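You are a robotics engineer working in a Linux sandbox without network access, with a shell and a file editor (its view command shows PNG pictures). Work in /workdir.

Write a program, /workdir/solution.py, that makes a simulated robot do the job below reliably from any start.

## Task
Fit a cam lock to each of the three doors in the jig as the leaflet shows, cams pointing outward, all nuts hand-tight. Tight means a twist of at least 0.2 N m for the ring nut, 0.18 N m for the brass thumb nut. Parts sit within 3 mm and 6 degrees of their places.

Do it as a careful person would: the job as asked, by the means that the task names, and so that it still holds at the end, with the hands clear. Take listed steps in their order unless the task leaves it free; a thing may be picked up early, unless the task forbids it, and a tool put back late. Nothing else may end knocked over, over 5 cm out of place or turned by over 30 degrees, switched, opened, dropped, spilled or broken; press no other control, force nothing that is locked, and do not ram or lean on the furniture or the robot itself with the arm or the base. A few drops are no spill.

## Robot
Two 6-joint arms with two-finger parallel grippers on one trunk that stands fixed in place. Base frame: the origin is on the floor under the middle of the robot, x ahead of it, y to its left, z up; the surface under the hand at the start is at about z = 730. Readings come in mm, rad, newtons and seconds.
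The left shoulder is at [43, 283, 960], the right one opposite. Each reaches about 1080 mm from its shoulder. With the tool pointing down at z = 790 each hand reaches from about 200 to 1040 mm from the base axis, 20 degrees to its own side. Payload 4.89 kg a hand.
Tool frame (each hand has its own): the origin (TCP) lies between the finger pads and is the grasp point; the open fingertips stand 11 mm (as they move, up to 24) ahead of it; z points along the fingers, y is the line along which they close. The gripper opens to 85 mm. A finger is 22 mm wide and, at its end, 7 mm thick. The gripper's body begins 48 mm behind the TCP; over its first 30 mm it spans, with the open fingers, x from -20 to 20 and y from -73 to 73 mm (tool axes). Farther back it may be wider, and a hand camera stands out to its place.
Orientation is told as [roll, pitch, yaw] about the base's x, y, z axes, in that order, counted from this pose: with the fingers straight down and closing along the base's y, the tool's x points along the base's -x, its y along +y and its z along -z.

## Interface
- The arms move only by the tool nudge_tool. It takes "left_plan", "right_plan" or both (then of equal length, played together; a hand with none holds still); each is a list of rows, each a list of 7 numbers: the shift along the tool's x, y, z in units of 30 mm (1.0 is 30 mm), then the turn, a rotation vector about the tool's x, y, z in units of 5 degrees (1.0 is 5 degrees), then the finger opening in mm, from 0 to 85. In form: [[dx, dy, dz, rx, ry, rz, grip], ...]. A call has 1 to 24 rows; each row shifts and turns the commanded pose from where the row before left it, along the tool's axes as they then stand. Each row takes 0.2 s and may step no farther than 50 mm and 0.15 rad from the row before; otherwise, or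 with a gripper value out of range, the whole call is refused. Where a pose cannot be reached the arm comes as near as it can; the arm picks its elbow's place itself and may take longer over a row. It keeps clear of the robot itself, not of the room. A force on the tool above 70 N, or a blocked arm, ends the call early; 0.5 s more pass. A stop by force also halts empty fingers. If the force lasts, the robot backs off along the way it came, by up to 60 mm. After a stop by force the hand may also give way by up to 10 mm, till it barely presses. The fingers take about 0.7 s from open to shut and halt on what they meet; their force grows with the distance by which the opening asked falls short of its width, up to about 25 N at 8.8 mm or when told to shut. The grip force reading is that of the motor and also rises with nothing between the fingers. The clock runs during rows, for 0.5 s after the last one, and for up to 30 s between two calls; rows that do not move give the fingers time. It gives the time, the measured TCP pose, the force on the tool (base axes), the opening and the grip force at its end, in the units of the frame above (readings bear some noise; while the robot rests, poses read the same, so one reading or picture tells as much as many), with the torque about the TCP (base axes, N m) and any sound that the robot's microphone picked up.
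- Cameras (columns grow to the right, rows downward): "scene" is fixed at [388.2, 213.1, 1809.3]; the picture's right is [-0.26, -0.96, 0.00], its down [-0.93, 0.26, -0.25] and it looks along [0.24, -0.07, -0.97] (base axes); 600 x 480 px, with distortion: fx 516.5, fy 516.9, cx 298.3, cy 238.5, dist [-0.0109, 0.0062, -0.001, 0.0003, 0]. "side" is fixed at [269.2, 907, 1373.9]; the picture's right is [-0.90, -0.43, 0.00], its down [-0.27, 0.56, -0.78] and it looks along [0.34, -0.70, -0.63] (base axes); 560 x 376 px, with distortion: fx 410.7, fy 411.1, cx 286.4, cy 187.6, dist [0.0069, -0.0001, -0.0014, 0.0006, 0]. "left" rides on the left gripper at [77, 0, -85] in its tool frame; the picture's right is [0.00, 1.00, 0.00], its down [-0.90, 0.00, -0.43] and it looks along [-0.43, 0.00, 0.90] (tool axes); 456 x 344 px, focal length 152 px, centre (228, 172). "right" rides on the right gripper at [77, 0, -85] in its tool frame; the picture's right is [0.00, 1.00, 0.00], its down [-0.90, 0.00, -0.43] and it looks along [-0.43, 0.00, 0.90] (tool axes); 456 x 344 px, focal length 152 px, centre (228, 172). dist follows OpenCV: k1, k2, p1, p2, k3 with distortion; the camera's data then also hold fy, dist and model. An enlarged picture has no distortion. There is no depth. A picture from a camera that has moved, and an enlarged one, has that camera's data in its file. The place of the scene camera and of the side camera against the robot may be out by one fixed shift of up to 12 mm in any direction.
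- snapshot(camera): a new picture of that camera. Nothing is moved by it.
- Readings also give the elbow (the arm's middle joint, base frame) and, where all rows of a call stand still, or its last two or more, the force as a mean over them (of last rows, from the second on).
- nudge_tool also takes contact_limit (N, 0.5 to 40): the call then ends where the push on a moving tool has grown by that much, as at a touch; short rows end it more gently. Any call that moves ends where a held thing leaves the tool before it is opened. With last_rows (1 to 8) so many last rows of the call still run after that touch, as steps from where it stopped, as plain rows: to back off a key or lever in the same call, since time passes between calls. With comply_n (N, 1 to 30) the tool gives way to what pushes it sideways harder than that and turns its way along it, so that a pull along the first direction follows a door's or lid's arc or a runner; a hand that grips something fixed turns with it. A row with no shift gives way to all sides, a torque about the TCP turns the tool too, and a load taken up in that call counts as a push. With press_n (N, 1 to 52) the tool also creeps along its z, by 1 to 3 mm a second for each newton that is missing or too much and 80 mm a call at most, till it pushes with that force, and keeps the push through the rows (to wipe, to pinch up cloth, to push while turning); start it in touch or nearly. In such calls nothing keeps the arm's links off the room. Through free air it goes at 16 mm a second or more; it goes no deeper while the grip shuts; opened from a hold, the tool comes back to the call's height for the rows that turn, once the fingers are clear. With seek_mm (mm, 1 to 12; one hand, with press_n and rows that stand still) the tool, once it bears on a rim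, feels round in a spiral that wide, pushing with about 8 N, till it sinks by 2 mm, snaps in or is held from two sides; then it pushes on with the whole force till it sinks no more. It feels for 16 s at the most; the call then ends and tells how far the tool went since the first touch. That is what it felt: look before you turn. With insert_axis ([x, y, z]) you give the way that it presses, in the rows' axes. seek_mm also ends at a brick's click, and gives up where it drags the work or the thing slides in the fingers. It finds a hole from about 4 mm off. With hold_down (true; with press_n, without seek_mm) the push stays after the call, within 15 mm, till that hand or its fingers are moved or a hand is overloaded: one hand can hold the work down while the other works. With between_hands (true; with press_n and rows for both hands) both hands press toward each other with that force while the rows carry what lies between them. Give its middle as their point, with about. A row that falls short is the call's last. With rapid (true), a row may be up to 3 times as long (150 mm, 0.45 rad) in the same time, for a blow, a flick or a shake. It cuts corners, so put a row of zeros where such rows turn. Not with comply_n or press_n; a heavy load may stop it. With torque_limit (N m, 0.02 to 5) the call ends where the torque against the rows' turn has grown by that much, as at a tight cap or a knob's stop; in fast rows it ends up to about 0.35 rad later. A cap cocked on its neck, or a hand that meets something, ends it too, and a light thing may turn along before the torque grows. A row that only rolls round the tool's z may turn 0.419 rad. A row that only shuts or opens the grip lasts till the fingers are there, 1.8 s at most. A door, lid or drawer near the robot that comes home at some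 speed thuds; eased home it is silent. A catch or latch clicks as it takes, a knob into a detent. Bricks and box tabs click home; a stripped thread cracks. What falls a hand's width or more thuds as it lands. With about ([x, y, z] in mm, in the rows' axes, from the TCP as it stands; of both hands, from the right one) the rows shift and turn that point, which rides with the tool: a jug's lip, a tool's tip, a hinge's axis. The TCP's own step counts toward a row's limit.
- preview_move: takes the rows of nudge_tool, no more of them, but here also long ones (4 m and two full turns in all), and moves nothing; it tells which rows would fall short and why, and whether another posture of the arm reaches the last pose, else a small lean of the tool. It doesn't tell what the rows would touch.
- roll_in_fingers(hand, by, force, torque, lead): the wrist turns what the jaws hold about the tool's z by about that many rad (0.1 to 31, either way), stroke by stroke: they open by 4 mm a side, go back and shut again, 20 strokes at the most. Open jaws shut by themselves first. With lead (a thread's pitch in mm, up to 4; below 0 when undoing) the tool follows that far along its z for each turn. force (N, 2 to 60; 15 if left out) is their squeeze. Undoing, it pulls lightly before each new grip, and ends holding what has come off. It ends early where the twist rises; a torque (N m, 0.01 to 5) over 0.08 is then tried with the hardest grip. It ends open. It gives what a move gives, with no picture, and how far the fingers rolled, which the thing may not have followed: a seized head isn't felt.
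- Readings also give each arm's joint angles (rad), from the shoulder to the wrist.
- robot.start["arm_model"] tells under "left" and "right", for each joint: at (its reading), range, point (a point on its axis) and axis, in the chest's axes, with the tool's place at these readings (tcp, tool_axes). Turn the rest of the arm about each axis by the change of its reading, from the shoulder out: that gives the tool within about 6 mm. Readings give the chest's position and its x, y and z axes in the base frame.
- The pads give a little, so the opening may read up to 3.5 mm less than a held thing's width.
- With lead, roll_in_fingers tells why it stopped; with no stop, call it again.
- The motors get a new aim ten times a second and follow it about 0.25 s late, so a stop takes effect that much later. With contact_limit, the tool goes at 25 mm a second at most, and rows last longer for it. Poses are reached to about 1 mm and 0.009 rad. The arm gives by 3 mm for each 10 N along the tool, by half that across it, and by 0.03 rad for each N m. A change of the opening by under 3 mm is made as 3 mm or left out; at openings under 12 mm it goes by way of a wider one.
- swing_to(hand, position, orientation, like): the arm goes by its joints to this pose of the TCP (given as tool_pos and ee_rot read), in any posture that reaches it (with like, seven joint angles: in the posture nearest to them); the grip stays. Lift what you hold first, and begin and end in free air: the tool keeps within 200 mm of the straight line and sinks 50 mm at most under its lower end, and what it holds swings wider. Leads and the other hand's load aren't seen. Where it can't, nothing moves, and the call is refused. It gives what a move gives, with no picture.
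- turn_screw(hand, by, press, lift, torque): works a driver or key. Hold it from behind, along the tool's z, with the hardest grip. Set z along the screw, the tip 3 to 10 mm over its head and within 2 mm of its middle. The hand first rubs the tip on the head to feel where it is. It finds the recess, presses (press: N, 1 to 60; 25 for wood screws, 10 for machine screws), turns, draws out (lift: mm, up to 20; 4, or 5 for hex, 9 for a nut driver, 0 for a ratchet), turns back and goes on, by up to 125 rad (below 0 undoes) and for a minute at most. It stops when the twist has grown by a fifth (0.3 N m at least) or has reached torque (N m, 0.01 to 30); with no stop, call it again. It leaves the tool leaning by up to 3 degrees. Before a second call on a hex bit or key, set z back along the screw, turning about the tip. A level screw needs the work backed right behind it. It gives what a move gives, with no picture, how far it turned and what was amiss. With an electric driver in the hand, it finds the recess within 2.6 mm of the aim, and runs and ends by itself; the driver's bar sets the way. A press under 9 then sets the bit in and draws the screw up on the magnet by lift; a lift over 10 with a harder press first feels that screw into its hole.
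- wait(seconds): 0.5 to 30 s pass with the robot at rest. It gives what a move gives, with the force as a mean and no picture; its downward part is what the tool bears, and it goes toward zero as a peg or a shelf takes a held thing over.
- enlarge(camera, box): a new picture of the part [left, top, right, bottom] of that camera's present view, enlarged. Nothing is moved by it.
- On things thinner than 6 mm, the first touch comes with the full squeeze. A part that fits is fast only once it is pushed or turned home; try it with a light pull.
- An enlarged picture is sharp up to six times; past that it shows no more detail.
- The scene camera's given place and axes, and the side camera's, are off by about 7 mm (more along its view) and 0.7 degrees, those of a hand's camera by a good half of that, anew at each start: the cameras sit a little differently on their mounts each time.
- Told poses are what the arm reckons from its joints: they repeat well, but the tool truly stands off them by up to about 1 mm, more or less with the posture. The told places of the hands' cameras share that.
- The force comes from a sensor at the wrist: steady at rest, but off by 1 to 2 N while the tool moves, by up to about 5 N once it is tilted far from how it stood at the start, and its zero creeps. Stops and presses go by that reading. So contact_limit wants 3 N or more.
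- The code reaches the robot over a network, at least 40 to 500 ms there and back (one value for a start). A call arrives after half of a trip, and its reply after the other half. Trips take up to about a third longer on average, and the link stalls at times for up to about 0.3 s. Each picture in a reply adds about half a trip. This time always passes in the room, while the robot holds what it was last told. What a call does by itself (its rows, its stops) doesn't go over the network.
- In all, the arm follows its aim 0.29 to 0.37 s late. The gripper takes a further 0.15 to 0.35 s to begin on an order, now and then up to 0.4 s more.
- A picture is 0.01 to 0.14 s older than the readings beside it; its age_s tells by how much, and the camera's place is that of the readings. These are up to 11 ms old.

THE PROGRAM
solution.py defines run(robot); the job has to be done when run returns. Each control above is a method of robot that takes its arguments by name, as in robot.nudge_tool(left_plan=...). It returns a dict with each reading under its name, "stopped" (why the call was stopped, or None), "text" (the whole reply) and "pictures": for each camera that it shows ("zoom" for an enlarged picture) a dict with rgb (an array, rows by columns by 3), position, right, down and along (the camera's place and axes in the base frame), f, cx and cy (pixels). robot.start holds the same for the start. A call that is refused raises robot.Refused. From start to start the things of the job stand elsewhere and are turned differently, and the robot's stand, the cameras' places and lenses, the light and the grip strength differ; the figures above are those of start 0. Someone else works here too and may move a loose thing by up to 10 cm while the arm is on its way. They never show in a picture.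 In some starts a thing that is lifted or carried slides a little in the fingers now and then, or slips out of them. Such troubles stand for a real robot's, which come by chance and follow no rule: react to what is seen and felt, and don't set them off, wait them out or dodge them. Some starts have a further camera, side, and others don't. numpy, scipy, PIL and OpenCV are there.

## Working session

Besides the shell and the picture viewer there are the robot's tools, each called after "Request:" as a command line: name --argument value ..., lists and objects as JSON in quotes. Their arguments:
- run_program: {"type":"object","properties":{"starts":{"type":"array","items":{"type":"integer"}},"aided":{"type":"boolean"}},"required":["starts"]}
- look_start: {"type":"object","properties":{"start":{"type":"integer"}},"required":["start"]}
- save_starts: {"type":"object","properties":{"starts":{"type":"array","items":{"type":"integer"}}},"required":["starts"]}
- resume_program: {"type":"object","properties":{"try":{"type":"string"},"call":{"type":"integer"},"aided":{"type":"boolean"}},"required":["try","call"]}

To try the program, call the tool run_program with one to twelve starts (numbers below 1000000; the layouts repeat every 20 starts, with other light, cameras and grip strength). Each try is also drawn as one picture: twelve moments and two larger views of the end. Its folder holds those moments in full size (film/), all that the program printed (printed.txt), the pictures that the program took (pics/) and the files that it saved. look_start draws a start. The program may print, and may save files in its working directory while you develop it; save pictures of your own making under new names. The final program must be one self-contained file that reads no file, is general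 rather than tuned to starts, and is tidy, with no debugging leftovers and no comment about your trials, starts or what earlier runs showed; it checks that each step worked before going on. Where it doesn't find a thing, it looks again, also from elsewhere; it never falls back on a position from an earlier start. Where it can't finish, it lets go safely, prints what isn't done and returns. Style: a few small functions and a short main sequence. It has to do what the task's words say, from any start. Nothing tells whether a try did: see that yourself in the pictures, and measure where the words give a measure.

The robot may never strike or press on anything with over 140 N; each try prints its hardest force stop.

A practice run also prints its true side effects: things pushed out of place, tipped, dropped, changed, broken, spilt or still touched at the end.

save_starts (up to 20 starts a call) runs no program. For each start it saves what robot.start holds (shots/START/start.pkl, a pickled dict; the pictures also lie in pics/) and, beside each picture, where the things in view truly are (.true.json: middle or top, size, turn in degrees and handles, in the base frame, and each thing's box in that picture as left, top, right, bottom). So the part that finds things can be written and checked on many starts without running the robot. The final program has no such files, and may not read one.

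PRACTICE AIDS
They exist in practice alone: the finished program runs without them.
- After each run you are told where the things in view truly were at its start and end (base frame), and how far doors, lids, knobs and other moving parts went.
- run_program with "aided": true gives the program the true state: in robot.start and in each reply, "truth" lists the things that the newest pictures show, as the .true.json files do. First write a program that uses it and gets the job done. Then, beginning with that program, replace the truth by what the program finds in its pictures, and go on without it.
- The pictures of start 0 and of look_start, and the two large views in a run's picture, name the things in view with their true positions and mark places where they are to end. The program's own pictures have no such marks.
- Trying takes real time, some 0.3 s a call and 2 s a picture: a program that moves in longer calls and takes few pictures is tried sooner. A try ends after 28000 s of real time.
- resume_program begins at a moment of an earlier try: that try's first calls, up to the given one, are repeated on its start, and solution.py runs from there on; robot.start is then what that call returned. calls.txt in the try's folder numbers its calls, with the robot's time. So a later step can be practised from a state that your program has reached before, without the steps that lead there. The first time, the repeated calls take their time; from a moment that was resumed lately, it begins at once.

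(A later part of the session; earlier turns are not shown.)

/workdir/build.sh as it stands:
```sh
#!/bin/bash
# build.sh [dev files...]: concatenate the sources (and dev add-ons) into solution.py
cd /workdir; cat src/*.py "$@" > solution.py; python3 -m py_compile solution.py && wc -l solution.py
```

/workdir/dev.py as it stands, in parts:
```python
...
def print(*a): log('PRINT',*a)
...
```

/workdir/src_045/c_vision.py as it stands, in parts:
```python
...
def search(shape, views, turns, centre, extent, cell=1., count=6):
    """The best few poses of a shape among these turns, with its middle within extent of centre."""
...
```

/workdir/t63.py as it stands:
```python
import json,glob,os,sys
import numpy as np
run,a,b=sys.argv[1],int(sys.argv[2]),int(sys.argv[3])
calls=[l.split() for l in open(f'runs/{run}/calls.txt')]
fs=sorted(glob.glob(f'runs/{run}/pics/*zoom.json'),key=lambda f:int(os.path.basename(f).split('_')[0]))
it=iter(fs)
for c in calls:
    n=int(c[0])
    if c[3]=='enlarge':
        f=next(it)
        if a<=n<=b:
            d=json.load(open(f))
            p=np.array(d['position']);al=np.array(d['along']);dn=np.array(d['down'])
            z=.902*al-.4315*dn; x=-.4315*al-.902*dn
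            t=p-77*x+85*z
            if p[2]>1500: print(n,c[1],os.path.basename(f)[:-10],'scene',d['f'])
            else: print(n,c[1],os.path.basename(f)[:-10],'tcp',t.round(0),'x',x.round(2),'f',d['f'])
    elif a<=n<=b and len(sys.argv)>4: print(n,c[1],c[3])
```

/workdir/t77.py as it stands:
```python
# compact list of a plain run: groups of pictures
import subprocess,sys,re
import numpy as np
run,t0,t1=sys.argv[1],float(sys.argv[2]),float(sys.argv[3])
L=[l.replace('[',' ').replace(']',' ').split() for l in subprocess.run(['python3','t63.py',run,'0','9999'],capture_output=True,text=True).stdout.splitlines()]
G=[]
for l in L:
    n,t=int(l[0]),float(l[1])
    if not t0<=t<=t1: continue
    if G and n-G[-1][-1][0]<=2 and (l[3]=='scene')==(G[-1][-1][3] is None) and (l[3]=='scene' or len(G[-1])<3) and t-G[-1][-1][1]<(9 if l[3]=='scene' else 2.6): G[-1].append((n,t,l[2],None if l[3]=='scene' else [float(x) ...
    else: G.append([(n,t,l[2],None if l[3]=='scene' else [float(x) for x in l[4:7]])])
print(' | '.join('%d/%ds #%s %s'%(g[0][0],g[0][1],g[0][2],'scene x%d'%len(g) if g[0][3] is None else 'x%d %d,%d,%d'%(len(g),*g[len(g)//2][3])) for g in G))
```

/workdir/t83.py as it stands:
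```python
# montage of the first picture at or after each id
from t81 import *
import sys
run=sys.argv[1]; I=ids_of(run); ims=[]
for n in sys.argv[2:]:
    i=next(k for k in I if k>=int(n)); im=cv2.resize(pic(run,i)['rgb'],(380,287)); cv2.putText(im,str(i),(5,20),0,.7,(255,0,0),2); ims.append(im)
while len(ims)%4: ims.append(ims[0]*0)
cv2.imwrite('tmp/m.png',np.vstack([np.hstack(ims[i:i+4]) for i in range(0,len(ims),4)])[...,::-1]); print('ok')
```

Request:
resume_program --try "041_start230" --call 363 --aided true

```text
start 230: the program ran to its end; ended at 1010 s after 259 calls; force stops 0; side effects: none; picture: runs/047_start230/film.png
truly, at the start (base frame, mm): door jig middle [717.0, 60.0, 742.0], turned -90.0 degrees; lock barrel middle [754.0, -102.0, 751.0], turned -105.0 degrees; red pigeonhole door middle [738.0, 394.0, 752.0], turned -86.0 degrees; lock cam middle [746.0, -168.0, 749.0], turned -90.0 degrees; lock barrel middle [812.0, -199.0, 760.0], turned 82.0 degrees; yellow pigeonhole door middle [744.0, 306.0, 752.0], turned -86.0 degrees; lock cam middle [746.0, -230.0, 749.0], turned -90.0 degrees; lock barrel middle [834.0, -93.0, 739.0], turned 172.0 degrees; blue pigeonhole door middle [731.0, 482.0, 752.0], turned -86.0 degrees; lock cam middle [746.0, -292.0, 749.0], turned -90.0 degrees; ring nut middle [687.0, -149.0, 742.0], turned 35.0 degrees; brass thumb nut middle [603.0, -179.0, 744.0], turned 126.0 degrees; ring nut middle [687.0, -222.0, 742.0], turned -178.0 degrees; brass thumb nut middle [638.0, -238.0, 744.0], turned -49.0 degrees; ring nut middle [799.0, -335.0, 741.0], turned -7.0 degrees; brass thumb nut middle [650.0, -335.0, 741.0], turned 122.0 degrees
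truly, at the end (base frame, mm): door jig middle [717.0, 60.0, 742.0], turned -90.0 degrees; lock barrel middle [681.0, 60.0, 768.0], turned 90.0 degrees; red pigeonhole door middle [717.0, 160.0, 756.0], turned -90.0 degrees; lock cam middle [575.0, -47.0, 734.0], turned -160.0 degrees; lock barrel middle [681.0, 160.0, 768.0], turned 91.0 degrees; yellow pigeonhole door middle [717.0, 60.0, 756.0], turned -90.0 degrees; lock cam middle [551.0, -193.0, 734.0], turned 19.0 degrees; lock barrel middle [680.0, -40.0, 768.0], turned 90.0 degrees; blue pigeonhole door middle [716.0, -41.0, 756.0], turned -90.0 degrees; lock cam middle [515.0, -227.0, 734.0], turned -160.0 degrees; ring nut middle [687.0, -149.0, 742.0], turned 35.0 degrees; brass thumb nut middle [603.0, -179.0, 744.0], turned 126.0 degrees; ring nut middle [687.0, -222.0, 742.0], turned -178.0 degrees; brass thumb nut middle [638.0, -238.0, 744.0], turned -49.0 degrees; ring nut middle [799.0, -335.0, 740.0], turned -7.0 degrees; brass thumb nut middle [650.0, -335.0, 741.0], turned 122.0 degrees
```

```bash
cd /workdir; grep -v "  > " runs/047_start230/out.txt | grep -v "picked\|plan .* None" | cut -c1-150 | tail -120
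```

```text
371 586 survey 9 missing [] bad []
371 586 ===== overturn cam 0
377 602 locate cam [ 746.7 -291.9  748.9] t2.7 y-90.6 | true d[-0.7 -0.1  0.1] y-90.0 t0 [0.55]
377 602 plan right open 32 lean 138 slant 43 roll -1 tip [0.  5.4 0.1]
390 632 put down cam [ 540.5 -259.2  734.1] t74.1 y-159.8 | true d[-11.5  18.2  -0.1] y27.0 t180
396 641 locate cam [ 529.7 -241.3  732.8] t175.0 y27.6 | true d[-0.7  0.3  1.2] y27.0 t180 [0.49]
396 641 ===== right it
402 647 locate cam [ 529.5 -241.4  733.4] t174.2 y28.4 | true d[-0.5  0.4  0.6] y27.0 t180 [0.48]
402 647 shove plan right ['[ 508.2 -261.7  756.3] t180.0 y-140.0', '[ 535.  -239.3  756.3] t180.0 y-140.0']
412 668 shoved cam [ 549.3 -224.3  733.4] t174.2 y28.4 | true d[0.7 0.3 0.6] y40.0 t180
418 675 locate cam [ 550.9 -224.   733.1] t174.4 y39.4 | true d[-0.9 -0.   0.9] y40.0 t180 [0.49]
418 675 plan right open 27 lean 162 slant 18 roll 51 tip [ 0.  -1.5  1.2]
427 696 put down cam [ 528.4 -232.4  734.1] t179.7 y59.9 | true d[-0.4  0.4 -0.1] y60.0 t180
433 702 locate cam [ 528.5 -232.5  733. ] t178.1 y59.5 | true d[-0.5  0.5  1. ] y60.0 t180 [0.45]
433 702 plan right open 32 lean 138 slant 43 roll 43 tip [ 0.   4.  -1.4]
445 730 put down cam [ 520.  -239.8  734.1] t73.9 y-160.0 | true d[-8.  16.8 -0.1] y-158.0 t0
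451 739 locate cam [ 512.5 -222.8  734. ] t2.5 y-157.9 | true d[-0.5 -0.2 -0. ] y-158.0 t0 [0.48]
451 739 plan right open 32 lean 0 slant 3 roll 75 tip [0.  0.  2.5]
461 757 hold [-0.02  0.05 -0.07] [-0.01  0.14  0.01] [0.48, 0.5] w 20.1
461 757 PRINT fetched at attempt 1
465 766 put down cam [ 515.  -226.5  734.1] t0.1 y-160.0 | true d[ 0.  -0.5 -0.1] y-160.0 t0
465 766 ===== overturn cam 1
471 774 locate cam [ 746.5 -229.8  749. ] t2.4 y-90.4 | true d[-0.5 -0.2 -0. ] y-90.0 t0 [0.53]
471 774 plan right open 32 lean 144 slant 37 roll 4 tip [0.  4.7 1. ]
481 798 put down cam [ 540.4 -161.5  734.1] t79.9 y-160.0 | true d[ 10.6 -31.5  -0.1] y19.0 t0
487 806 locate cam NONE [0.26]
487 806 PRINT the cam is not where it was seen
529 845 locate cam [ 746.5 -167.9  748.8] t2.2 y-90.2 | true d[-0.5 -0.1  0.2] y-90.0 t0 [0.54]
535 852 locate cam [ 551.6 -192.3  733.7] t4.3 y20.2 | true d[-0.6 -0.7  0.3] y19.0 t0 [0.48]
541 858 locate cam [ 515.  -226.5  733.8] t2.9 y-160.4 | true d[-0.  -0.5  0.2] y-160.0 t0 [0.47]
542 858 survey 9 missing [] bad []
542 858 ===== overturn cam 2
548 866 locate cam [ 746.7 -167.9  748.8] t2.5 y-90.4 | true d[-0.7 -0.1  0.2] y-90.0 t0 [0.53]
548 866 plan right open 32 lean 138 slant 43 roll 9 tip [0.  5.4 0.1]
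559 892 put down cam [579.6 -80.3 734.1] t74.1 y-160.1 | true d[-11.6  19.3  -0.1] y28.0 t180
565 900 locate cam [567.8 -61.6 733.9] t176.6 y28.2 | true d[0.2 0.6 0.1] y28.0 t180 [0.44]
565 900 ===== right it
571 907 locate cam [567.9 -61.4 733.4] t175.4 y28.6 | true d[0.1 0.4 0.6] y28.0 t180 [0.47]
571 907 plan right open 32 lean 162 slant 17 roll 90 tip [0.  1.5 1.2]
583 932 put down cam [571.3 -49.3 734.1] t179.8 y40.0 | true d[-0.3  0.3 -0.1] y40.0 t180
589 940 locate cam [571.2 -49.2 733.5] t178.5 y40.1 | true d[-0.2  0.2  0.5] y40.0 t180 [0.42]
589 940 plan right open 32 lean 138 slant 41 roll 87 tip [ 0.   4.  -1.4]
600 967 put down cam [579.7 -59.9 734.1] t74.0 y-160.1 | true d[-4.7 19.9 -0.1] y-164.0 t0
606 976 locate cam [575.2 -40.3 734. ] t2.3 y-164.5 | true d[-0.2  0.3  0. ] y-164.0 t0 [0.5]
606 976 plan right open 32 lean 0 slant 2 roll -82 tip [0.  0.  2.5]
616 994 hold [-0.12 -0.27 -0.15] [ 0.   -0.09 -0.  ] [0.48, 0.5] w 20.1
616 994 PRINT fetched at attempt 1
620 1003 put down cam [575.5 -46.6 734.1] t0.1 y-159.9 | true d[-0.5 -0.4 -0.1] y-160.0 t0
```

```bash
cd /workdir; diff src_033/h_nuts.py src/h_nuts.py; cat > t85.py <<'E'
import re,glob,numpy as np
D=[];TR=[];TT=[]
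for f in sorted(glob.glob('runs/031_*/out.txt')+glob.glob('runs/03[4-7]_*/out.txt')+glob.glob('runs/04[0-2]_*/out.txt')):
    rel={};last=None
    for l in open(f):
        m=re.search(r'TIGHT (ring|thumb) nut ([-\d.]+)',l)
        if m: last=float(m[2])
        m=re.search(r'DONE (ring|thumb) nut (\d)',l)
        if m:
            (TR if m[1]=='ring' else TT).append(last)
            b=re.search(r'barrel z\d+ y(-?\d+)',l); r=re.search(r'ring z\d+ y(-?\d+)',l)
            if b and r: rel.setdefault(m[2],{})[m[1]]=(int(r[1])-int(b[1]),last)
    D+=[((v['thumb'][0]-v['ring'][0]+30)%60-30,v['ring'][1]) for v in rel.values() if len(v)==2]
print('ring',len(TR),min(TR),max(TR),'thumb',len(TT),min(TT),max(TT)); print('ring turned back on its barrel by (deg):',np.unique([d for d,_ in D],return_counts=True)); print('worst left',min(t-.035*max(d,0) for d,t in D))
E
python3 t85.py
```

```text
ring 36 0.42 0.53 thumb 36 0.27 0.41
ring turned back on its barrel by (deg): (array([0, 1, 2]), array([ 8, 24,  4]))
worst left 0.36
```

```bash
cd /workdir; ./build.sh; awk 'length>120' solution.py; grep -n "DEV\|pickle\|open(" solution.py; rm -rf src_048; cp -r src src_048; cp solution.py tmp/solution_048.py; md5sum solution.py
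```

```text
1665 solution.py
275732467e40e12ae5f14b7086177ed3  solution.py
```

Request:
run_program --starts '[248,249,250,251,252,253,254,255,256,257,258,259]'

```text
start 248: the program ran to its end; ended at 4997 s after 3162 calls; force stops 0; side effects: none; picture: runs/048_start248/film.png
truly, at the start (base frame, mm): door jig middle [555.0, 195.0, 742.0], turned -155.0 degrees; lock barrel middle [707.0, -68.0, 760.0], turned -90.0 degrees; red pigeonhole door middle [557.0, 492.0, 752.0], turned -89.0 degrees; lock cam middle [646.0, -68.0, 749.0], turned -90.0 degrees; lock barrel middle [707.0, -130.0, 760.0], turned -90.0 degrees; yellow pigeonhole door middle [558.0, 404.0, 752.0], turned -89.0 degrees; lock cam middle [646.0, -130.0, 749.0], turned -90.0 degrees; lock barrel middle [770.0, -203.0, 739.0], turned -97.0 degrees; blue pigeonhole door middle [557.0, 580.0, 752.0], turned -89.0 degrees; lock cam middle [646.0, -192.0, 749.0], turned -90.0 degrees; ring nut middle [617.0, -24.0, 740.0], turned 10.0 degrees; brass thumb nut middle [706.0, 24.0, 736.0], turned 44.0 degrees; ring nut middle [577.0, -130.0, 742.0], turned -90.0 degrees; brass thumb nut middle [522.0, -130.0, 744.0], turned -90.0 degrees; ring nut middle [595.0, -236.0, 740.0], turned 75.0 degrees; brass thumb nut middle [536.0, -226.0, 744.0], turned 123.0 degrees
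truly, at the end (base frame, mm): door jig middle [555.0, 195.0, 742.0], turned -155.0 degrees; lock barrel middle [631.0, 270.0, 768.0], turned 27.0 degrees; red pigeonhole door middle [645.0, 238.0, 756.0], turned -156.0 degrees; lock cam middle [646.0, -68.0, 749.0], turned -90.0 degrees; lock barrel middle [540.0, 227.0, 768.0], turned 26.0 degrees; yellow pigeonhole door middle [555.0, 195.0, 756.0], turned -156.0 degrees; lock cam middle [646.0, -130.0, 749.0], turned -90.0 degrees; lock barrel middle [449.0, 186.0, 768.0], turned -154.0 degrees; blue pigeonhole door middle [464.0, 153.0, 756.0], turned -155.0 degrees; lock cam middle [646.0, -192.0, 749.0], turned -90.0 degrees; ring nut middle [540.0, 227.0, 765.0], turned 125.0 degrees; brass thumb nut middle [706.0, 24.0, 736.0], turned 44.0 degrees; ring nut middle [631.0, 270.0, 765.0], turned 7.0 degrees; brass thumb nut middle [522.0, -130.0, 744.0], turned -90.0 degrees; ring nut middle [595.0, -236.0, 740.0], turned 75.0 degrees; brass thumb nut middle [536.0, -226.0, 744.0], turned 123.0 degrees
Trying again: no ring nut was found.
Trying again: no ring nut was found.
Trying again: the ring nut is not where it was seen.
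Trying again: no ring nut was found.
Trying again: no ring nut was found.
Trying again: no ring nut was found.
Trying again: no ring nut was found.
Trying again: no ring nut was found.
Trying again: no ring nut was found.
Trying again: no ring nut was found.
Trying again: no ring nut was found.
Stopped: no ring nut was found. Not done: ring nut 3, cam 1, cam 2, cam 3, thumb nut 1, thumb nut 2, thumb nut 3.

start 249: the program ran to its end; ended at 2235 s after 1348 calls; force stops 0; side effects: none; picture: runs/048_start249/film.png
truly, at the start (base frame, mm): door jig middle [674.0, 42.0, 742.0], turned -143.0 degrees; lock barrel middle [798.0, -187.0, 760.0], turned 88.0 degrees; red pigeonhole door middle [663.0, 362.0, 752.0], turned -95.0 degrees; lock cam middle [744.0, -178.0, 749.0], turned -89.0 degrees; lock barrel middle [806.0, -238.0, 760.0], turned -89.0 degrees; yellow pigeonhole door middle [655.0, 274.0, 752.0], turned -95.0 degrees; lock cam middle [745.0, -240.0, 749.0], turned -89.0 degrees; lock barrel middle [875.0, -323.0, 739.0], turned 76.0 degrees; blue pigeonhole door middle [671.0, 450.0, 752.0], turned -95.0 degrees; lock cam middle [746.0, -302.0, 749.0], turned -89.0 degrees; ring nut middle [675.0, -179.0, 742.0], turned -89.0 degrees; brass thumb nut middle [607.0, -176.0, 744.0], turned 34.0 degrees; ring nut middle [676.0, -241.0, 742.0], turned -89.0 degrees; brass thumb nut middle [621.0, -242.0, 744.0], turned -89.0 degrees; ring nut middle [677.0, -303.0, 742.0], turned -89.0 degrees; brass thumb nut middle [622.0, -304.0, 744.0], turned -89.0 degrees
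truly, at the end (base frame, mm): door jig middle [674.0, 42.0, 742.0], turned -143.0 degrees; lock barrel middle [732.0, 131.0, 768.0], turned -144.0 degrees; red pigeonhole door middle [753.0, 103.0, 756.0], turned -144.0 degrees; lock cam middle [644.0, 83.0, 775.0], turned -145.0 degrees; lock barrel middle [652.0, 72.0, 768.0], turned -144.0 degrees; yellow pigeonhole door middle [673.0, 43.0, 756.0], turned -144.0 degrees; lock cam middle [724.0, 142.0, 775.0], turned -145.0 degrees; lock barrel middle [573.0, 11.0, 768.0], turned -144.0 degrees; blue pigeonhole door middle [594.0, -18.0, 756.0], turned -144.0 degrees; lock cam middle [565.0, 22.0, 775.0], turned -144.0 degrees; ring nut middle [732.0, 131.0, 765.0], turned 5.0 degrees; brass thumb nut middle [732.0, 131.0, 785.0], turned 102.0 degrees; ring nut middle [573.0, 11.0, 765.0], turned -28.0 degrees; brass thumb nut middle [652.0, 72.0, 785.0], turned -34.0 degrees; ring nut middle [652.0, 72.0, 765.0], turned -70.0 degrees; brass thumb nut middle [573.0, 11.0, 785.0], turned -35.0 degrees
Trying again: the right arm was stopped in row 24 (right hand): the held thing left the tool.
Trying again: the right arm was stopped in row 18 (right hand): the held thing left the tool.
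Trying again: the ring nut is no longer where it was.
Trying again: the right arm was stopped in row 5 (right hand): the held thing left the tool.
Trying again: the cam is not where it was seen.
All three locks are fitted.

start 250: the program ran to its end; ended at 1841 s after 991 calls; force stops 0; side effects: none; picture: runs/048_start250/film.png
truly, at the start (base frame, mm): door jig middle [717.0, 60.0, 742.0], turned -90.0 degrees; lock barrel middle [754.0, -101.0, 751.0], turned -105.0 degrees; red pigeonhole door middle [738.0, 394.0, 752.0], turned -86.0 degrees; lock cam middle [746.0, -168.0, 749.0], turned -90.0 degrees; lock barrel middle [812.0, -199.0, 760.0], turned 83.0 degrees; yellow pigeonhole door middle [744.0, 306.0, 752.0], turned -86.0 degrees; lock cam middle [746.0, -230.0, 749.0], turned -90.0 degrees; lock barrel middle [834.0, -92.0, 739.0], turned 172.0 degrees; blue pigeonhole door middle [731.0, 482.0, 752.0], turned -86.0 degrees; lock cam middle [746.0, -292.0, 749.0], turned -90.0 degrees; ring nut middle [687.0, -149.0, 742.0], turned 35.0 degrees; brass thumb nut middle [603.0, -179.0, 744.0], turned 126.0 degrees; ring nut middle [687.0, -222.0, 742.0], turned -178.0 degrees; brass thumb nut middle [638.0, -238.0, 744.0], turned -49.0 degrees; ring nut middle [799.0, -335.0, 741.0], turned -7.0 degrees; brass thumb nut middle [650.0, -335.0, 741.0], turned 122.0 degrees
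truly, at the end (base frame, mm): door jig middle [717.0, 60.0, 742.0], turned -90.0 degrees; lock barrel middle [682.0, 61.0, 768.0], turned 89.0 degrees; red pigeonhole door middle [717.0, 160.0, 756.0], turned -91.0 degrees; lock cam middle [667.0, -39.0, 775.0], turned -92.0 degrees; lock barrel middle [682.0, 161.0, 768.0], turned 89.0 degrees; yellow pigeonhole door middle [717.0, 60.0, 756.0], turned -91.0 degrees; lock cam middle [668.0, 61.0, 775.0], turned -92.0 degrees; lock barrel middle [681.0, -39.0, 768.0], turned 88.0 degrees; blue pigeonhole door middle [717.0, -40.0, 756.0], turned -91.0 degrees; lock cam middle [668.0, 161.0, 775.0], turned -91.0 degrees; ring nut middle [682.0, 161.0, 765.0], turned 119.0 degrees; brass thumb nut middle [682.0, 161.0, 785.0], turned -169.0 degrees; ring nut middle [682.0, 61.0, 765.0], turned -140.0 degrees; brass thumb nut middle [682.0, 61.0, 785.0], turned 19.0 degrees; ring nut middle [681.0, -39.0, 765.0], turned -33.0 degrees; brass thumb nut middle [681.0, -39.0, 785.0], turned 85.0 degrees
All three locks are fitted.

start 251: the program ran to its end; ended at 1557 s after 857 calls; force stops 0; side effects: none; picture: runs/048_start251/film.png
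truly, at the start (base frame, mm): door jig middle [643.0, 154.0, 742.0], turned -86.0 degrees; lock barrel middle [708.0, -79.0, 760.0], turned -87.0 degrees; red pigeonhole door middle [574.0, 478.0, 752.0], turned -99.0 degrees; lock cam middle [647.0, -82.0, 749.0], turned -87.0 degrees; lock barrel middle [711.0, -141.0, 760.0], turned -87.0 degrees; yellow pigeonhole door middle [560.0, 392.0, 752.0], turned -99.0 degrees; lock cam middle [651.0, -144.0, 749.0], turned -87.0 degrees; lock barrel middle [715.0, -202.0, 760.0], turned -87.0 degrees; blue pigeonhole door middle [587.0, 565.0, 752.0], turned -99.0 degrees; lock cam middle [654.0, -206.0, 749.0], turned -87.0 degrees; ring nut middle [580.0, -61.0, 742.0], turned 142.0 degrees; brass thumb nut middle [513.0, -42.0, 738.0], turned 81.0 degrees; ring nut middle [582.0, -147.0, 742.0], turned -87.0 degrees; brass thumb nut middle [527.0, -150.0, 744.0], turned -87.0 degrees; ring nut middle [575.0, -199.0, 742.0], turned 68.0 degrees; brass thumb nut middle [492.0, -197.0, 740.0], turned 144.0 degrees
truly, at the end (base frame, mm): door jig middle [643.0, 154.0, 742.0], turned -86.0 degrees; lock barrel middle [614.0, 52.0, 768.0], turned -88.0 degrees; red pigeonhole door middle [636.0, 254.0, 756.0], turned -87.0 degrees; lock cam middle [587.0, 251.0, 775.0], turned -87.0 degrees; lock barrel middle [607.0, 152.0, 768.0], turned -87.0 degrees; yellow pigeonhole door middle [643.0, 154.0, 756.0], turned -87.0 degrees; lock cam middle [593.0, 152.0, 775.0], turned -86.0 degrees; lock barrel middle [600.0, 252.0, 768.0], turned -87.0 degrees; blue pigeonhole door middle [650.0, 54.0, 756.0], turned -87.0 degrees; lock cam middle [600.0, 52.0, 775.0], turned -88.0 degrees; ring nut middle [600.0, 252.0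, 765.0], turned -165.0 degrees; brass thumb nut middle [600.0, 252.0, 785.0], turned -150.0 degrees; ring nut middle [607.0, 152.0, 765.0], turned -5.0 degrees; brass thumb nut middle [607.0, 152.0, 785.0], turned -21.0 degrees; ring nut middle [614.0, 52.0, 765.0], turned 103.0 degrees; brass thumb nut middle [614.0, 52.0, 785.0], turned 165.0 degrees
All three locks are fitted.

start 252: the program ran to its end; ended at 1991 s after 985 calls; force stops 0; side effects: none; picture: runs/048_start252/film.png
truly, at the start (base frame, mm): door jig middle [617.0, 60.0, 742.0], turned -90.0 degrees; lock barrel middle [746.0, -82.0, 738.0], turned -56.0 degrees; red pigeonhole door middle [625.0, 398.0, 752.0], turned -95.0 degrees; lock cam middle [646.0, -168.0, 749.0], turned -90.0 degrees; lock barrel middle [711.0, -192.0, 760.0], turned 71.0 degrees; yellow pigeonhole door middle [618.0, 310.0, 752.0], turned -95.0 degrees; lock cam middle [646.0, -230.0, 749.0], turned -90.0 degrees; lock barrel middle [610.0, -367.0, 739.0], turned -172.0 degrees; blue pigeonhole door middle [632.0, 486.0, 752.0], turned -95.0 degrees; lock cam middle [646.0, -292.0, 749.0], turned -90.0 degrees; ring nut middle [503.0, -96.0, 734.0], turned 170.0 degrees; brass thumb nut middle [522.0, -168.0, 744.0], turned -90.0 degrees; ring nut middle [577.0, -230.0, 742.0], turned -90.0 degrees; brass thumb nut middle [522.0, -230.0, 744.0], turned -90.0 degrees; ring nut middle [678.0, -339.0, 739.0], turned -35.0 degrees; brass thumb nut middle [532.0, -315.0, 744.0], turned -146.0 degrees
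truly, at the end (base frame, mm): door jig middle [617.0, 60.0, 742.0], turned -90.0 degrees; lock barrel middle [582.0, -39.0, 768.0], turned -93.0 degrees; red pigeonhole door middle [617.0, 160.0, 756.0], turned -91.0 degrees; lock cam middle [568.0, -39.0, 775.0], turned -93.0 degrees; lock barrel middle [582.0, 160.0, 768.0], turned 89.0 degrees; yellow pigeonhole door middle [616.0, 60.0, 756.0], turned -91.0 degrees; lock cam middle [567.0, 62.0, 775.0], turned -94.0 degrees; lock barrel middle [580.0, 61.0, 768.0], turned -92.0 degrees; blue pigeonhole door middle [617.0, -40.0, 756.0], turned -91.0 degrees; lock cam middle [568.0, 161.0, 775.0], turned -91.0 degrees; ring nut middle [582.0, -39.0, 765.0], turned -139.0 degrees; brass thumb nut middle [582.0, -39.0, 785.0], turned -30.0 degrees; ring nut middle [582.0, 160.0, 765.0], turned -5.0 degrees; brass thumb nut middle [580.0, 61.0, 785.0], turned -30.0 degrees; ring nut middle [580.0, 61.0, 765.0], turned 43.0 degrees; brass thumb nut middle [582.0, 160.0, 785.0], turned -65.0 degrees
Trying again: the fingers did not close on the ring nut.
All three locks are fitted.

start 253: the program ran to its end; ended at 1680 s after 928 calls; force stops 0; side effects: none; picture: runs/048_start253/film.png
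truly, at the start (base frame, mm): door jig middle [644.0, 214.0, 742.0], turned -86.0 degrees; lock barrel middle [707.0, -18.0, 760.0], turned -90.0 degrees; red pigeonhole door middle [572.0, 547.0, 752.0], turned -80.0 degrees; lock cam middle [646.0, -18.0, 749.0], turned -90.0 degrees; lock barrel middle [687.0, 50.0, 748.0], turned 16.0 degrees; yellow pigeonhole door middle [587.0, 460.0, 752.0], turned -80.0 degrees; lock cam middle [646.0, -80.0, 749.0], turned -90.0 degrees; lock barrel middle [641.0, -214.0, 738.0], turned -102.0 degrees; blue pigeonhole door middle [558.0, 634.0, 752.0], turned -80.0 degrees; lock cam middle [646.0, -142.0, 749.0], turned -90.0 degrees; ring nut middle [577.0, 9.0, 742.0], turned -15.0 degrees; brass thumb nut middle [509.0, -6.0, 744.0], turned -95.0 degrees; ring nut middle [577.0, -80.0, 742.0], turned -90.0 degrees; brass thumb nut middle [525.0, -94.0, 744.0], turned -55.0 degrees; ring nut middle [726.0, -112.0, 742.0], turned -114.0 degrees; brass thumb nut middle [508.0, -165.0, 744.0], turned 163.0 degrees
truly, at the end (base frame, mm): door jig middle [644.0, 214.0, 742.0], turned -86.0 degrees; lock barrel middle [603.0, 312.0, 768.0], turned -88.0 degrees; red pigeonhole door middle [638.0, 314.0, 756.0], turned -87.0 degrees; lock cam middle [589.0, 311.0, 775.0], turned -88.0 degrees; lock barrel middle [608.0, 212.0, 768.0], turned -87.0 degrees; yellow pigeonhole door middle [643.0, 214.0, 756.0], turned -87.0 degrees; lock cam middle [594.0, 211.0, 775.0], turned -87.0 degrees; lock barrel middle [615.0, 112.0, 768.0], turned 92.0 degrees; blue pigeonhole door middle [650.0, 114.0, 756.0], turned -87.0 degrees; lock cam middle [601.0, 112.0, 775.0], turned -88.0 degrees; ring nut middle [603.0, 312.0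, 765.0], turned 73.0 degrees; brass thumb nut middle [603.0, 312.0, 785.0], turned -15.0 degrees; ring nut middle [608.0, 212.0, 765.0], turned -61.0 degrees; brass thumb nut middle [608.0, 212.0, 785.0], turned 12.0 degrees; ring nut middle [615.0, 112.0, 765.0], turned -61.0 degrees; brass thumb nut middle [615.0, 112.0, 785.0], turned -126.0 degrees
All three locks are fitted.

start 254: the program ran to its end; ended at 2039 s after 985 calls; force stops 0; side effects: none; picture: runs/048_start254/film.png
truly, at the start (base frame, mm): door jig middle [646.0, 219.0, 742.0], turned -94.0 degrees; lock barrel middle [712.0, 48.0, 748.0], turned 172.0 degrees; red pigeonhole door middle [595.0, 540.0, 752.0], turned -100.0 degrees; lock cam middle [645.0, -23.0, 749.0], turned -91.0 degrees; lock barrel middle [698.0, -33.0, 760.0], turned -82.0 degrees; yellow pigeonhole door middle [580.0, 454.0, 752.0], turned -100.0 degrees; lock cam middle [644.0, -85.0, 749.0], turned -91.0 degrees; lock barrel middle [546.0, -220.0, 739.0], turned -171.0 degrees; blue pigeonhole door middle [610.0, 627.0, 752.0], turned -100.0 degrees; lock cam middle [643.0, -147.0, 749.0], turned -91.0 degrees; ring nut middle [576.0, -22.0, 742.0], turned -91.0 degrees; brass thumb nut middle [523.0, 48.0, 736.0], turned 124.0 degrees; ring nut middle [575.0, -84.0, 742.0], turned -91.0 degrees; brass thumb nut middle [520.0, -83.0, 744.0], turned -91.0 degrees; ring nut middle [728.0, -180.0, 741.0], turned -170.0 degrees; brass thumb nut middle [590.0, -191.0, 740.0], turned -169.0 degrees
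truly, at the end (base frame, mm): door jig middle [646.0, 219.0, 742.0], turned -94.0 degrees; lock barrel middle [611.0, 222.0, 768.0], turned -95.0 degrees; red pigeonhole door middle [654.0, 319.0, 756.0], turned -95.0 degrees; lock cam middle [604.0, 322.0, 775.0], turned -96.0 degrees; lock barrel middle [618.0, 321.0, 768.0], turned -95.0 degrees; yellow pigeonhole door middle [646.0, 219.0, 756.0], turned -95.0 degrees; lock cam middle [597.0, 223.0, 775.0], turned -96.0 degrees; lock barrel middle [603.0, 123.0, 768.0], turned -95.0 degrees; blue pigeonhole door middle [639.0, 119.0, 756.0], turned -95.0 degrees; lock cam middle [590.0, 124.0, 775.0], turned -95.0 degrees; ring nut middle [618.0, 321.0, 765.0], turned -37.0 degrees; brass thumb nut middle [618.0, 321.0, 785.0], turned -100.0 degrees; ring nut middle [611.0, 222.0, 765.0], turned -7.0 degrees; brass thumb nut middle [611.0, 222.0, 785.0], turned -16.0 degrees; ring nut middle [603.0, 123.0, 765.0], turned -68.0 degrees; brass thumb nut middle [603.0, 123.0, 785.0], turned -54.0 degrees
Trying again: the fingers did not close on the ring nut.
All three locks are fitted.

start 255: the program ran to its end; ended at 777 s after 508 calls; force stops 0; side effects: none; picture: runs/048_start255/film.png
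truly, at the start (base frame, mm): door jig middle [617.0, 160.0, 742.0], turned -90.0 degrees; lock barrel middle [664.0, -20.0, 739.0], turned -174.0 degrees; red pigeonhole door middle [629.0, 490.0, 752.0], turned -100.0 degrees; lock cam middle [647.0, -80.0, 749.0], turned -93.0 degrees; lock barrel middle [704.0, -145.0, 760.0], turned -93.0 degrees; yellow pigeonhole door middle [614.0, 404.0, 752.0], turned -100.0 degrees; lock cam middle [643.0, -142.0, 749.0], turned -93.0 degrees; lock barrel middle [703.0, -222.0, 760.0], turned -57.0 degrees; blue pigeonhole door middle [643.0, 577.0, 752.0], turned -100.0 degrees; lock cam middle [640.0, -204.0, 749.0], turned -93.0 degrees; ring nut middle [578.0, -76.0, 742.0], turned -93.0 degrees; brass thumb nut middle [523.0, -73.0, 744.0], turned -93.0 degrees; ring nut middle [568.0, -178.0, 742.0], turned -117.0 degrees; brass thumb nut middle [508.0, 3.0, 736.0], turned 37.0 degrees; ring nut middle [484.0, -121.0, 740.0], turned 147.0 degrees; brass thumb nut middle [583.0, -222.0, 744.0], turned 175.0 degrees
truly, at the end (base frame, mm): door jig middle [617.0, 160.0, 742.0], turned -90.0 degrees; lock barrel middle [582.0, 60.0, 768.0], turned -89.0 degrees; red pigeonhole door middle [603.0, 241.0, 778.0], turned -100.0 degrees; lock cam middle [647.0, -80.0, 749.0], turned -93.0 degrees; lock barrel middle [581.0, 161.0, 768.0], turned -89.0 degrees; yellow pigeonhole door middle [614.0, 404.0, 752.0], turned -100.0 degrees; lock cam middle [643.0, -142.0, 749.0], turned -93.0 degrees; lock barrel middle [581.0, 261.0, 768.0], turned -90.0 degrees; blue pigeonhole door middle [643.0, 577.0, 752.0], turned -100.0 degrees; lock cam middle [640.0, -204.0, 749.0], turned -93.0 degrees; ring nut middle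 [578.0, -76.0, 742.0], turned -93.0 degrees; brass thumb nut middle [523.0, -73.0, 744.0], turned -93.0 degrees; ring nut middle [568.0, -178.0, 742.0], turned -117.0 degrees; brass thumb nut middle [508.0, 3.0, 736.0], turned 37.0 degrees; ring nut middle [484.0, -121.0, 740.0], turned 147.0 degrees; brass thumb nut middle [583.0, -223.0, 744.0], turned 175.0 degrees
Trying again: the left arm was stopped in row 4 (left hand): the held thing left the tool.
Trying again: the door is not where it was seen.
Trying again: the door is not where it was seen.
Trying again: the door is not where it was seen.
Trying again: the door is not where it was seen.
Trying again: the door is not where it was seen.
Trying again: the door is not where it was seen.
Trying again: the door is not where it was seen.
Trying again: the door is not where it was seen.
Trying again: the door is not where it was seen.
Trying again: the door is not where it was seen.
Stopped: the door is not where it was seen. Not done: door 1, door 2, door 3, ring nut 1, ring nut 2, ring nut 3, cam 1, cam 2, cam 3, thumb nut 1, thumb nut 2, thumb nut 3.

start 256: the program ran to its end; ended at 1948 s after 976 calls; force stops 0; side effects: none; picture: runs/048_start256/film.png
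truly, at the start (base frame, mm): door jig middle [561.0, 149.0, 742.0], turned -150.0 degrees; lock barrel middle [707.0, -68.0, 760.0], turned -90.0 degrees; red pigeonhole door middle [583.0, 484.0, 752.0], turned -96.0 degrees; lock cam middle [646.0, -68.0, 749.0], turned -90.0 degrees; lock barrel middle [615.0, 6.0, 739.0], turned -10.0 degrees; yellow pigeonhole door middle [574.0, 396.0, 752.0], turned -96.0 degrees; lock cam middle [646.0, -130.0, 749.0], turned -90.0 degrees; lock barrel middle [482.0, -266.0, 739.0], turned 172.0 degrees; blue pigeonhole door middle [592.0, 571.0, 752.0], turned -96.0 degrees; lock cam middle [646.0, -192.0, 749.0], turned -90.0 degrees; ring nut middle [577.0, -68.0, 742.0], turned -90.0 degrees; brass thumb nut middle [517.0, -57.0, 744.0], turned -156.0 degrees; ring nut middle [577.0, -130.0, 742.0], turned -90.0 degrees; brass thumb nut middle [522.0, -130.0, 744.0], turned -90.0 degrees; ring nut middle [547.0, -183.0, 742.0], turned 24.0 degrees; brass thumb nut middle [741.0, -213.0, 738.0], turned -36.0 degrees
truly, at the end (base frame, mm): door jig middle [561.0, 149.0, 742.0], turned -150.0 degrees; lock barrel middle [630.0, 230.0, 768.0], turned 30.0 degrees; red pigeonhole door middle [647.0, 200.0, 756.0], turned -151.0 degrees; lock cam middle [623.0, 243.0, 775.0], turned -151.0 degrees; lock barrel middle [544.0, 180.0, 768.0], turned -152.0 degrees; yellow pigeonhole door middle [561.0, 149.0, 756.0], turned -151.0 degrees; lock cam middle [537.0, 192.0, 775.0], turned -152.0 degrees; lock barrel middle [457.0, 130.0, 768.0], turned 28.0 degrees; blue pigeonhole door middle [475.0, 99.0, 756.0], turned -151.0 degrees; lock cam middle [450.0, 142.0, 775.0], turned -151.0 degrees; ring nut middle [457.0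, 130.0, 765.0], turned 55.0 degrees; brass thumb nut middle [630.0, 230.0, 785.0], turned -79.0 degrees; ring nut middle [630.0, 231.0, 765.0], turned 13.0 degrees; brass thumb nut middle [544.0, 180.0, 785.0], turned -24.0 degrees; ring nut middle [544.0, 180.0, 765.0], turned 114.0 degrees; brass thumb nut middle [457.0, 130.0, 785.0], turned 45.0 degrees
Trying again: the door has slid in the fingers.
Trying again: the left arm was stopped in row 6 (left hand): the held thing left the tool.
All three locks are fitted.

start 257: the program ran to its end; ended at 2154 s after 927 calls; force stops 0; side effects: none; picture: runs/048_start257/film.png
truly, at the start (base frame, mm): door jig middle [610.0, 166.0, 742.0], turned -2.0 degrees; lock barrel middle [722.0, 55.0, 738.0], turned 76.0 degrees; red pigeonhole door middle [638.0, 549.0, 752.0], turned -93.0 degrees; lock cam middle [696.0, -18.0, 749.0], turned -90.0 degrees; lock barrel middle [757.0, -80.0, 760.0], turned -90.0 degrees; yellow pigeonhole door middle [634.0, 461.0, 752.0], turned -93.0 degrees; lock cam middle [696.0, -80.0, 749.0], turned -90.0 degrees; lock barrel middle [766.0, -220.0, 739.0], turned 7.0 degrees; blue pigeonhole door middle [643.0, 637.0, 752.0], turned -93.0 degrees; lock cam middle [696.0, -142.0, 749.0], turned -90.0 degrees; ring nut middle [554.0, 52.0, 734.0], turned -178.0 degrees; brass thumb nut middle [556.0, -60.0, 744.0], turned -160.0 degrees; ring nut middle [627.0, -80.0, 742.0], turned -90.0 degrees; brass thumb nut middle [578.0, -111.0, 744.0], turned -69.0 degrees; ring nut middle [774.0, -33.0, 742.0], turned 110.0 degrees; brass thumb nut middle [548.0, -171.0, 744.0], turned -3.0 degrees
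truly, at the end (base frame, mm): door jig middle [610.0, 166.0, 742.0], turned -2.0 degrees; lock barrel middle [509.0, 132.0, 768.0], turned -5.0 degrees; red pigeonhole door middle [510.0, 168.0, 756.0], turned -2.0 degrees; lock cam middle [709.0, 113.0, 775.0], turned -2.0 degrees; lock barrel middle [709.0, 127.0, 768.0], turned -3.0 degrees; yellow pigeonhole door middle [610.0, 165.0, 756.0], turned -2.0 degrees; lock cam middle [608.0, 116.0, 775.0], turned -3.0 degrees; lock barrel middle [609.0, 130.0, 768.0], turned -3.0 degrees; blue pigeonhole door middle [710.0, 163.0, 756.0], turned -2.0 degrees; lock cam middle [508.0, 118.0, 775.0], turned -5.0 degrees; ring nut middle [709.0, 127.0, 765.0], turned -66.0 degrees; brass thumb nut middle [709.0, 127.0, 785.0], turned -93.0 degrees; ring nut middle [609.0, 130.0, 765.0], turned -6.0 degrees; brass thumb nut middle [609.0, 130.0, 785.0], turned -1.0 degrees; ring nut middle [509.0, 132.0, 765.0], turned 173.0 degrees; brass thumb nut middle [509.0, 132.0, 785.0], turned 58.0 degrees
All three locks are fitted.

start 258: the program ran to its end; ended at 1832 s after 920 calls; force stops 0; side effects: none; picture: runs/048_start258/film.png
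truly, at the start (base frame, mm): door jig middle [633.0, 163.0, 742.0], turned -9.0 degrees; lock barrel middle [757.0, -118.0, 760.0], turned -90.0 degrees; red pigeonhole door middle [666.0, 438.0, 752.0], turned -73.0 degrees; lock cam middle [696.0, -118.0, 749.0], turned -90.0 degrees; lock barrel middle [757.0, -180.0, 760.0], turned -90.0 degrees; yellow pigeonhole door middle [692.0, 353.0, 752.0], turned -73.0 degrees; lock cam middle [696.0, -180.0, 749.0], turned -90.0 degrees; lock barrel middle [824.0, -280.0, 738.0], turned 164.0 degrees; blue pigeonhole door middle [641.0, 522.0, 752.0], turned -73.0 degrees; lock cam middle [696.0, -242.0, 749.0], turned -90.0 degrees; ring nut middle [631.0, -60.0, 734.0], turned -27.0 degrees; brass thumb nut middle [689.0, -42.0, 736.0], turned 177.0 degrees; ring nut middle [627.0, -180.0, 742.0], turned -90.0 degrees; brass thumb nut middle [567.0, -166.0, 744.0], turned -171.0 degrees; ring nut middle [704.0, -286.0, 740.0], turned 177.0 degrees; brass thumb nut middle [617.0, -262.0, 744.0], turned -64.0 degrees
truly, at the end (base frame, mm): door jig middle [633.0, 163.0, 742.0], turned -9.0 degrees; lock barrel middle [627.0, 128.0, 768.0], turned -12.0 degrees; red pigeonhole door middle [534.0, 179.0, 756.0], turned -10.0 degrees; lock cam middle [527.0, 131.0, 775.0], turned -10.0 degrees; lock barrel middle [726.0, 113.0, 768.0], turned -10.0 degrees; yellow pigeonhole door middle [633.0, 164.0, 756.0], turned -10.0 degrees; lock cam middle [625.0, 115.0, 775.0], turned -11.0 degrees; lock barrel middle [529.0, 144.0, 768.0], turned 170.0 degrees; blue pigeonhole door middle [732.0, 148.0, 756.0], turned -10.0 degrees; lock cam middle [724.0, 99.0, 775.0], turned -9.0 degrees; ring nut middle [726.0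, 113.0, 765.0], turned 2.0 degrees; brass thumb nut middle [529.0, 144.0, 785.0], turned -114.0 degrees; ring nut middle [627.0, 128.0, 765.0], turned 1.0 degrees; brass thumb nut middle [726.0, 113.0, 785.0], turned -102.0 degrees; ring nut middle [529.0, 144.0, 765.0], turned 168.0 degrees; brass thumb nut middle [627.0, 128.0, 785.0], turned 1.0 degrees
All three locks are fitted.

start 259: the program ran to its end; ended at 1775 s after 938 calls; force stops 0; side effects: none; picture: runs/048_start259/film.png
truly, at the start (base frame, mm): door jig middle [717.0, 160.0, 742.0], turned -90.0 degrees; lock barrel middle [811.0, -73.0, 760.0], turned -89.0 degrees; red pigeonhole door middle [701.0, 479.0, 752.0], turned -87.0 degrees; lock cam middle [750.0, -74.0, 749.0], turned -89.0 degrees; lock barrel middle [725.0, -6.0, 748.0], turned -61.0 degrees; yellow pigeonhole door middle [706.0, 391.0, 752.0], turned -87.0 degrees; lock cam middle [751.0, -136.0, 749.0], turned -89.0 degrees; lock barrel middle [774.0, -269.0, 738.0], turned 106.0 degrees; blue pigeonhole door middle [696.0, 567.0, 752.0], turned -87.0 degrees; lock cam middle [752.0, -198.0, 749.0], turned -89.0 degrees; ring nut middle [681.0, -75.0, 742.0], turned -89.0 degrees; brass thumb nut middle [610.0, -58.0, 744.0], turned 104.0 degrees; ring nut middle [682.0, -137.0, 742.0], turned -89.0 degrees; brass thumb nut middle [627.0, -138.0, 744.0], turned -89.0 degrees; ring nut middle [804.0, -194.0, 742.0], turned 178.0 degrees; brass thumb nut middle [651.0, -194.0, 744.0], turned -115.0 degrees
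truly, at the end (base frame, mm): door jig middle [717.0, 160.0, 742.0], turned -90.0 degrees; lock barrel middle [681.0, 160.0, 768.0], turned -90.0 degrees; red pigeonhole door middle [717.0, 260.0, 756.0], turned -91.0 degrees; lock cam middle [667.0, 261.0, 775.0], turned -91.0 degrees; lock barrel middle [681.0, 260.0, 768.0], turned -91.0 degrees; yellow pigeonhole door middle [717.0, 160.0, 756.0], turned -91.0 degrees; lock cam middle [667.0, 60.0, 775.0], turned -92.0 degrees; lock barrel middle [682.0, 60.0, 768.0], turned 88.0 degrees; blue pigeonhole door middle [717.0, 60.0, 756.0], turned -91.0 degrees; lock cam middle [667.0, 160.0, 775.0], turned -90.0 degrees; ring nut middle [681.0, 260.0, 765.0], turned -48.0 degrees; brass thumb nut middle [681.0, 260.0, 785.0], turned -164.0 degrees; ring nut middle [681.0, 160.0, 765.0], turned -2.0 degrees; brass thumb nut middle [681.0, 160.0, 785.0], turned -26.0 degrees; ring nut middle [682.0, 60.0, 765.0], turned -139.0 degrees; brass thumb nut middle [682.0, 60.0, 785.0], turned -45.0 degrees
All three locks are fitted.
```

```bash
cd /workdir; python3 t77.py 048_start248 90 520; echo; python3 t77.py 048_start255 330 800
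```

```text
46/94s #059 x1 479,233,833 | 48/98s #062 x1 506,236,855 | 50/100s #064 x1 381,146,855 | 52/106s #067 scene x37 | 90/146s #110 x3 602,568,850 | 96/155s #117 x3 397,206,845 | 102/164s #124 x3 603,406,851 | 108/172s #130 x3 602,492,853 | 114/179s #137 x3 603,522,832 | 120/188s #144 x3 511,365,831 | 126/196s #151 x3 459,80,843 | 132/205s #157 x3 632,315,843 | 139/219s #166 x2 699,-120,901 | 142/222s #169 x2 550,-121,904 | 146/232s #174 x2 700,30,904 | 149/235s #177 x2 550,29,905 | 153/246s #182 x2 701,-273,904 | 156/249s #185 x2 849,-120,904 | 159/253s #188 x2 550,-270,904 | 162/257s #191 x2 402,-120,904 | 166/266s #196 x2 700,181,903 | 169/271s #199 x2 400,30,903 | 172/274s #202 x2 549,180,905 | 176/284s #207 x2 851,-270,905 | 179/289s #210 x2 400,-273,903 | 183/297s #215 x2 401,180,905 | 186/301s #218 x2 700,329,903 | 189/305s #221 x2 550,329,904 | 192/308s #224 x2 400,330,905 | 195/312s #227 x2 699,480,903 | 198/315s #231 x2 550,479,905 | 201/321s #234 x2 400,480,904 | 204/325s #237 x2 699,630,903 | 207/328s #240 x2 550,630,904 | 210/333s #244 x2 850,629,904 | 213/338s #247 x2 401,632,905 | 216/341s #250 x3 473,379,832 | 222/349s #256 x3 611,489,832 | 228/359s #263 x3 428,81,831 | 234/369s #269 x3 602,610,830 | 240/377s #276 x3 515,609,830 | 246/385s #282 x3 473,591,831 | 253/398s #290 x3 698,-224,830 | 260/412s #297 x3 510,420,850 | 267/426s #305 x3 628,-190,830 | 273/434s #311 x3 637,-74,830 | 279/441s #318 x3 635,-136,830 | 285/449s #324 x3 698,-71,846 | 291/457s #330 x3 698,-132,846 | 297/466s #337 x3 761,-198,834 | 303/475s #343 x3 513,-134,820 | 309/482s #349 x3 568,-133,820 | 316/497s #357 x1 770,83,832 | 318/500s #359 x2 716,-56,821 | 323/514s #364 x3 610,-26,825

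185/330s #219 x2 555,23,838 | 189/336s #224 x1 480,60,795 | 194/346s #229 x3 613,126,862 | 208/371s #245 x3 572,59,858 | 215/385s #252 x3 619,486,880 | 221/392s #259 x1 628,490,801 | 229/406s #267 x1 608,328,861 | 234/413s #273 x3 607,259,888 | 240/422s #279 scene x10 | 251/436s #291 x3 594,255,880 | 259/446s #299 x3 606,260,888 | 265/455s #306 scene x10 | 276/469s #317 x3 595,254,880 | 284/479s #326 x3 606,260,888 | 290/488s #332 scene x10 | 301/502s #343 x3 594,254,880 | 309/512s #352 x3 606,260,889 | 315/521s #358 scene x10 | 326/535s #370 x3 593,254,880 | 334/545s #378 x3 606,260,889 | 340/554s #384 scene x10 | 351/568s #396 x3 594,255,881 | 359/578s #404 x3 607,260,888 | 365/587s #410 scene x10 | 376/601s #422 x3 594,254,881 | 384/610s #430 x3 607,261,888 | 390/619s #436 scene x10 | 401/633s #448 x3 594,254,880 | 409/643s #456 x3 606,260,888 | 415/652s #462 scene x10 | 426/666s #473 x3 594,254,880 | 434/676s #482 x3 606,260,888 | 440/685s #488 scene x10 | 451/700s #499 x3 595,253,880 | 459/709s #508 x3 606,260,889 | 465/718s #514 scene x10 | 476/732s #525 x3 594,254,880 | 484/742s #534 x3 607,260,889 | 490/751s #540 scene x10 | 501/765s #551 x3 594,255,881
```

```bash
cd /workdir; cat > t86.py <<'E'
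from t81 import *
run='048_start248'
ims=[pic(run,i)['rgb'] for i in (67,68,69,70)]
im=np.vstack([np.hstack(ims[:2]),np.hstack(ims[2:])]); cv2.imwrite('tmp/m.png',im[...,::-1])
E
python3 t86.py; python3 t83.py 048_start255 267 273 275 277 279 280 291 293 295 299 301 303; cp tmp/m.png tmp/m2.png; python3 t86.py
```

```text
ok
```

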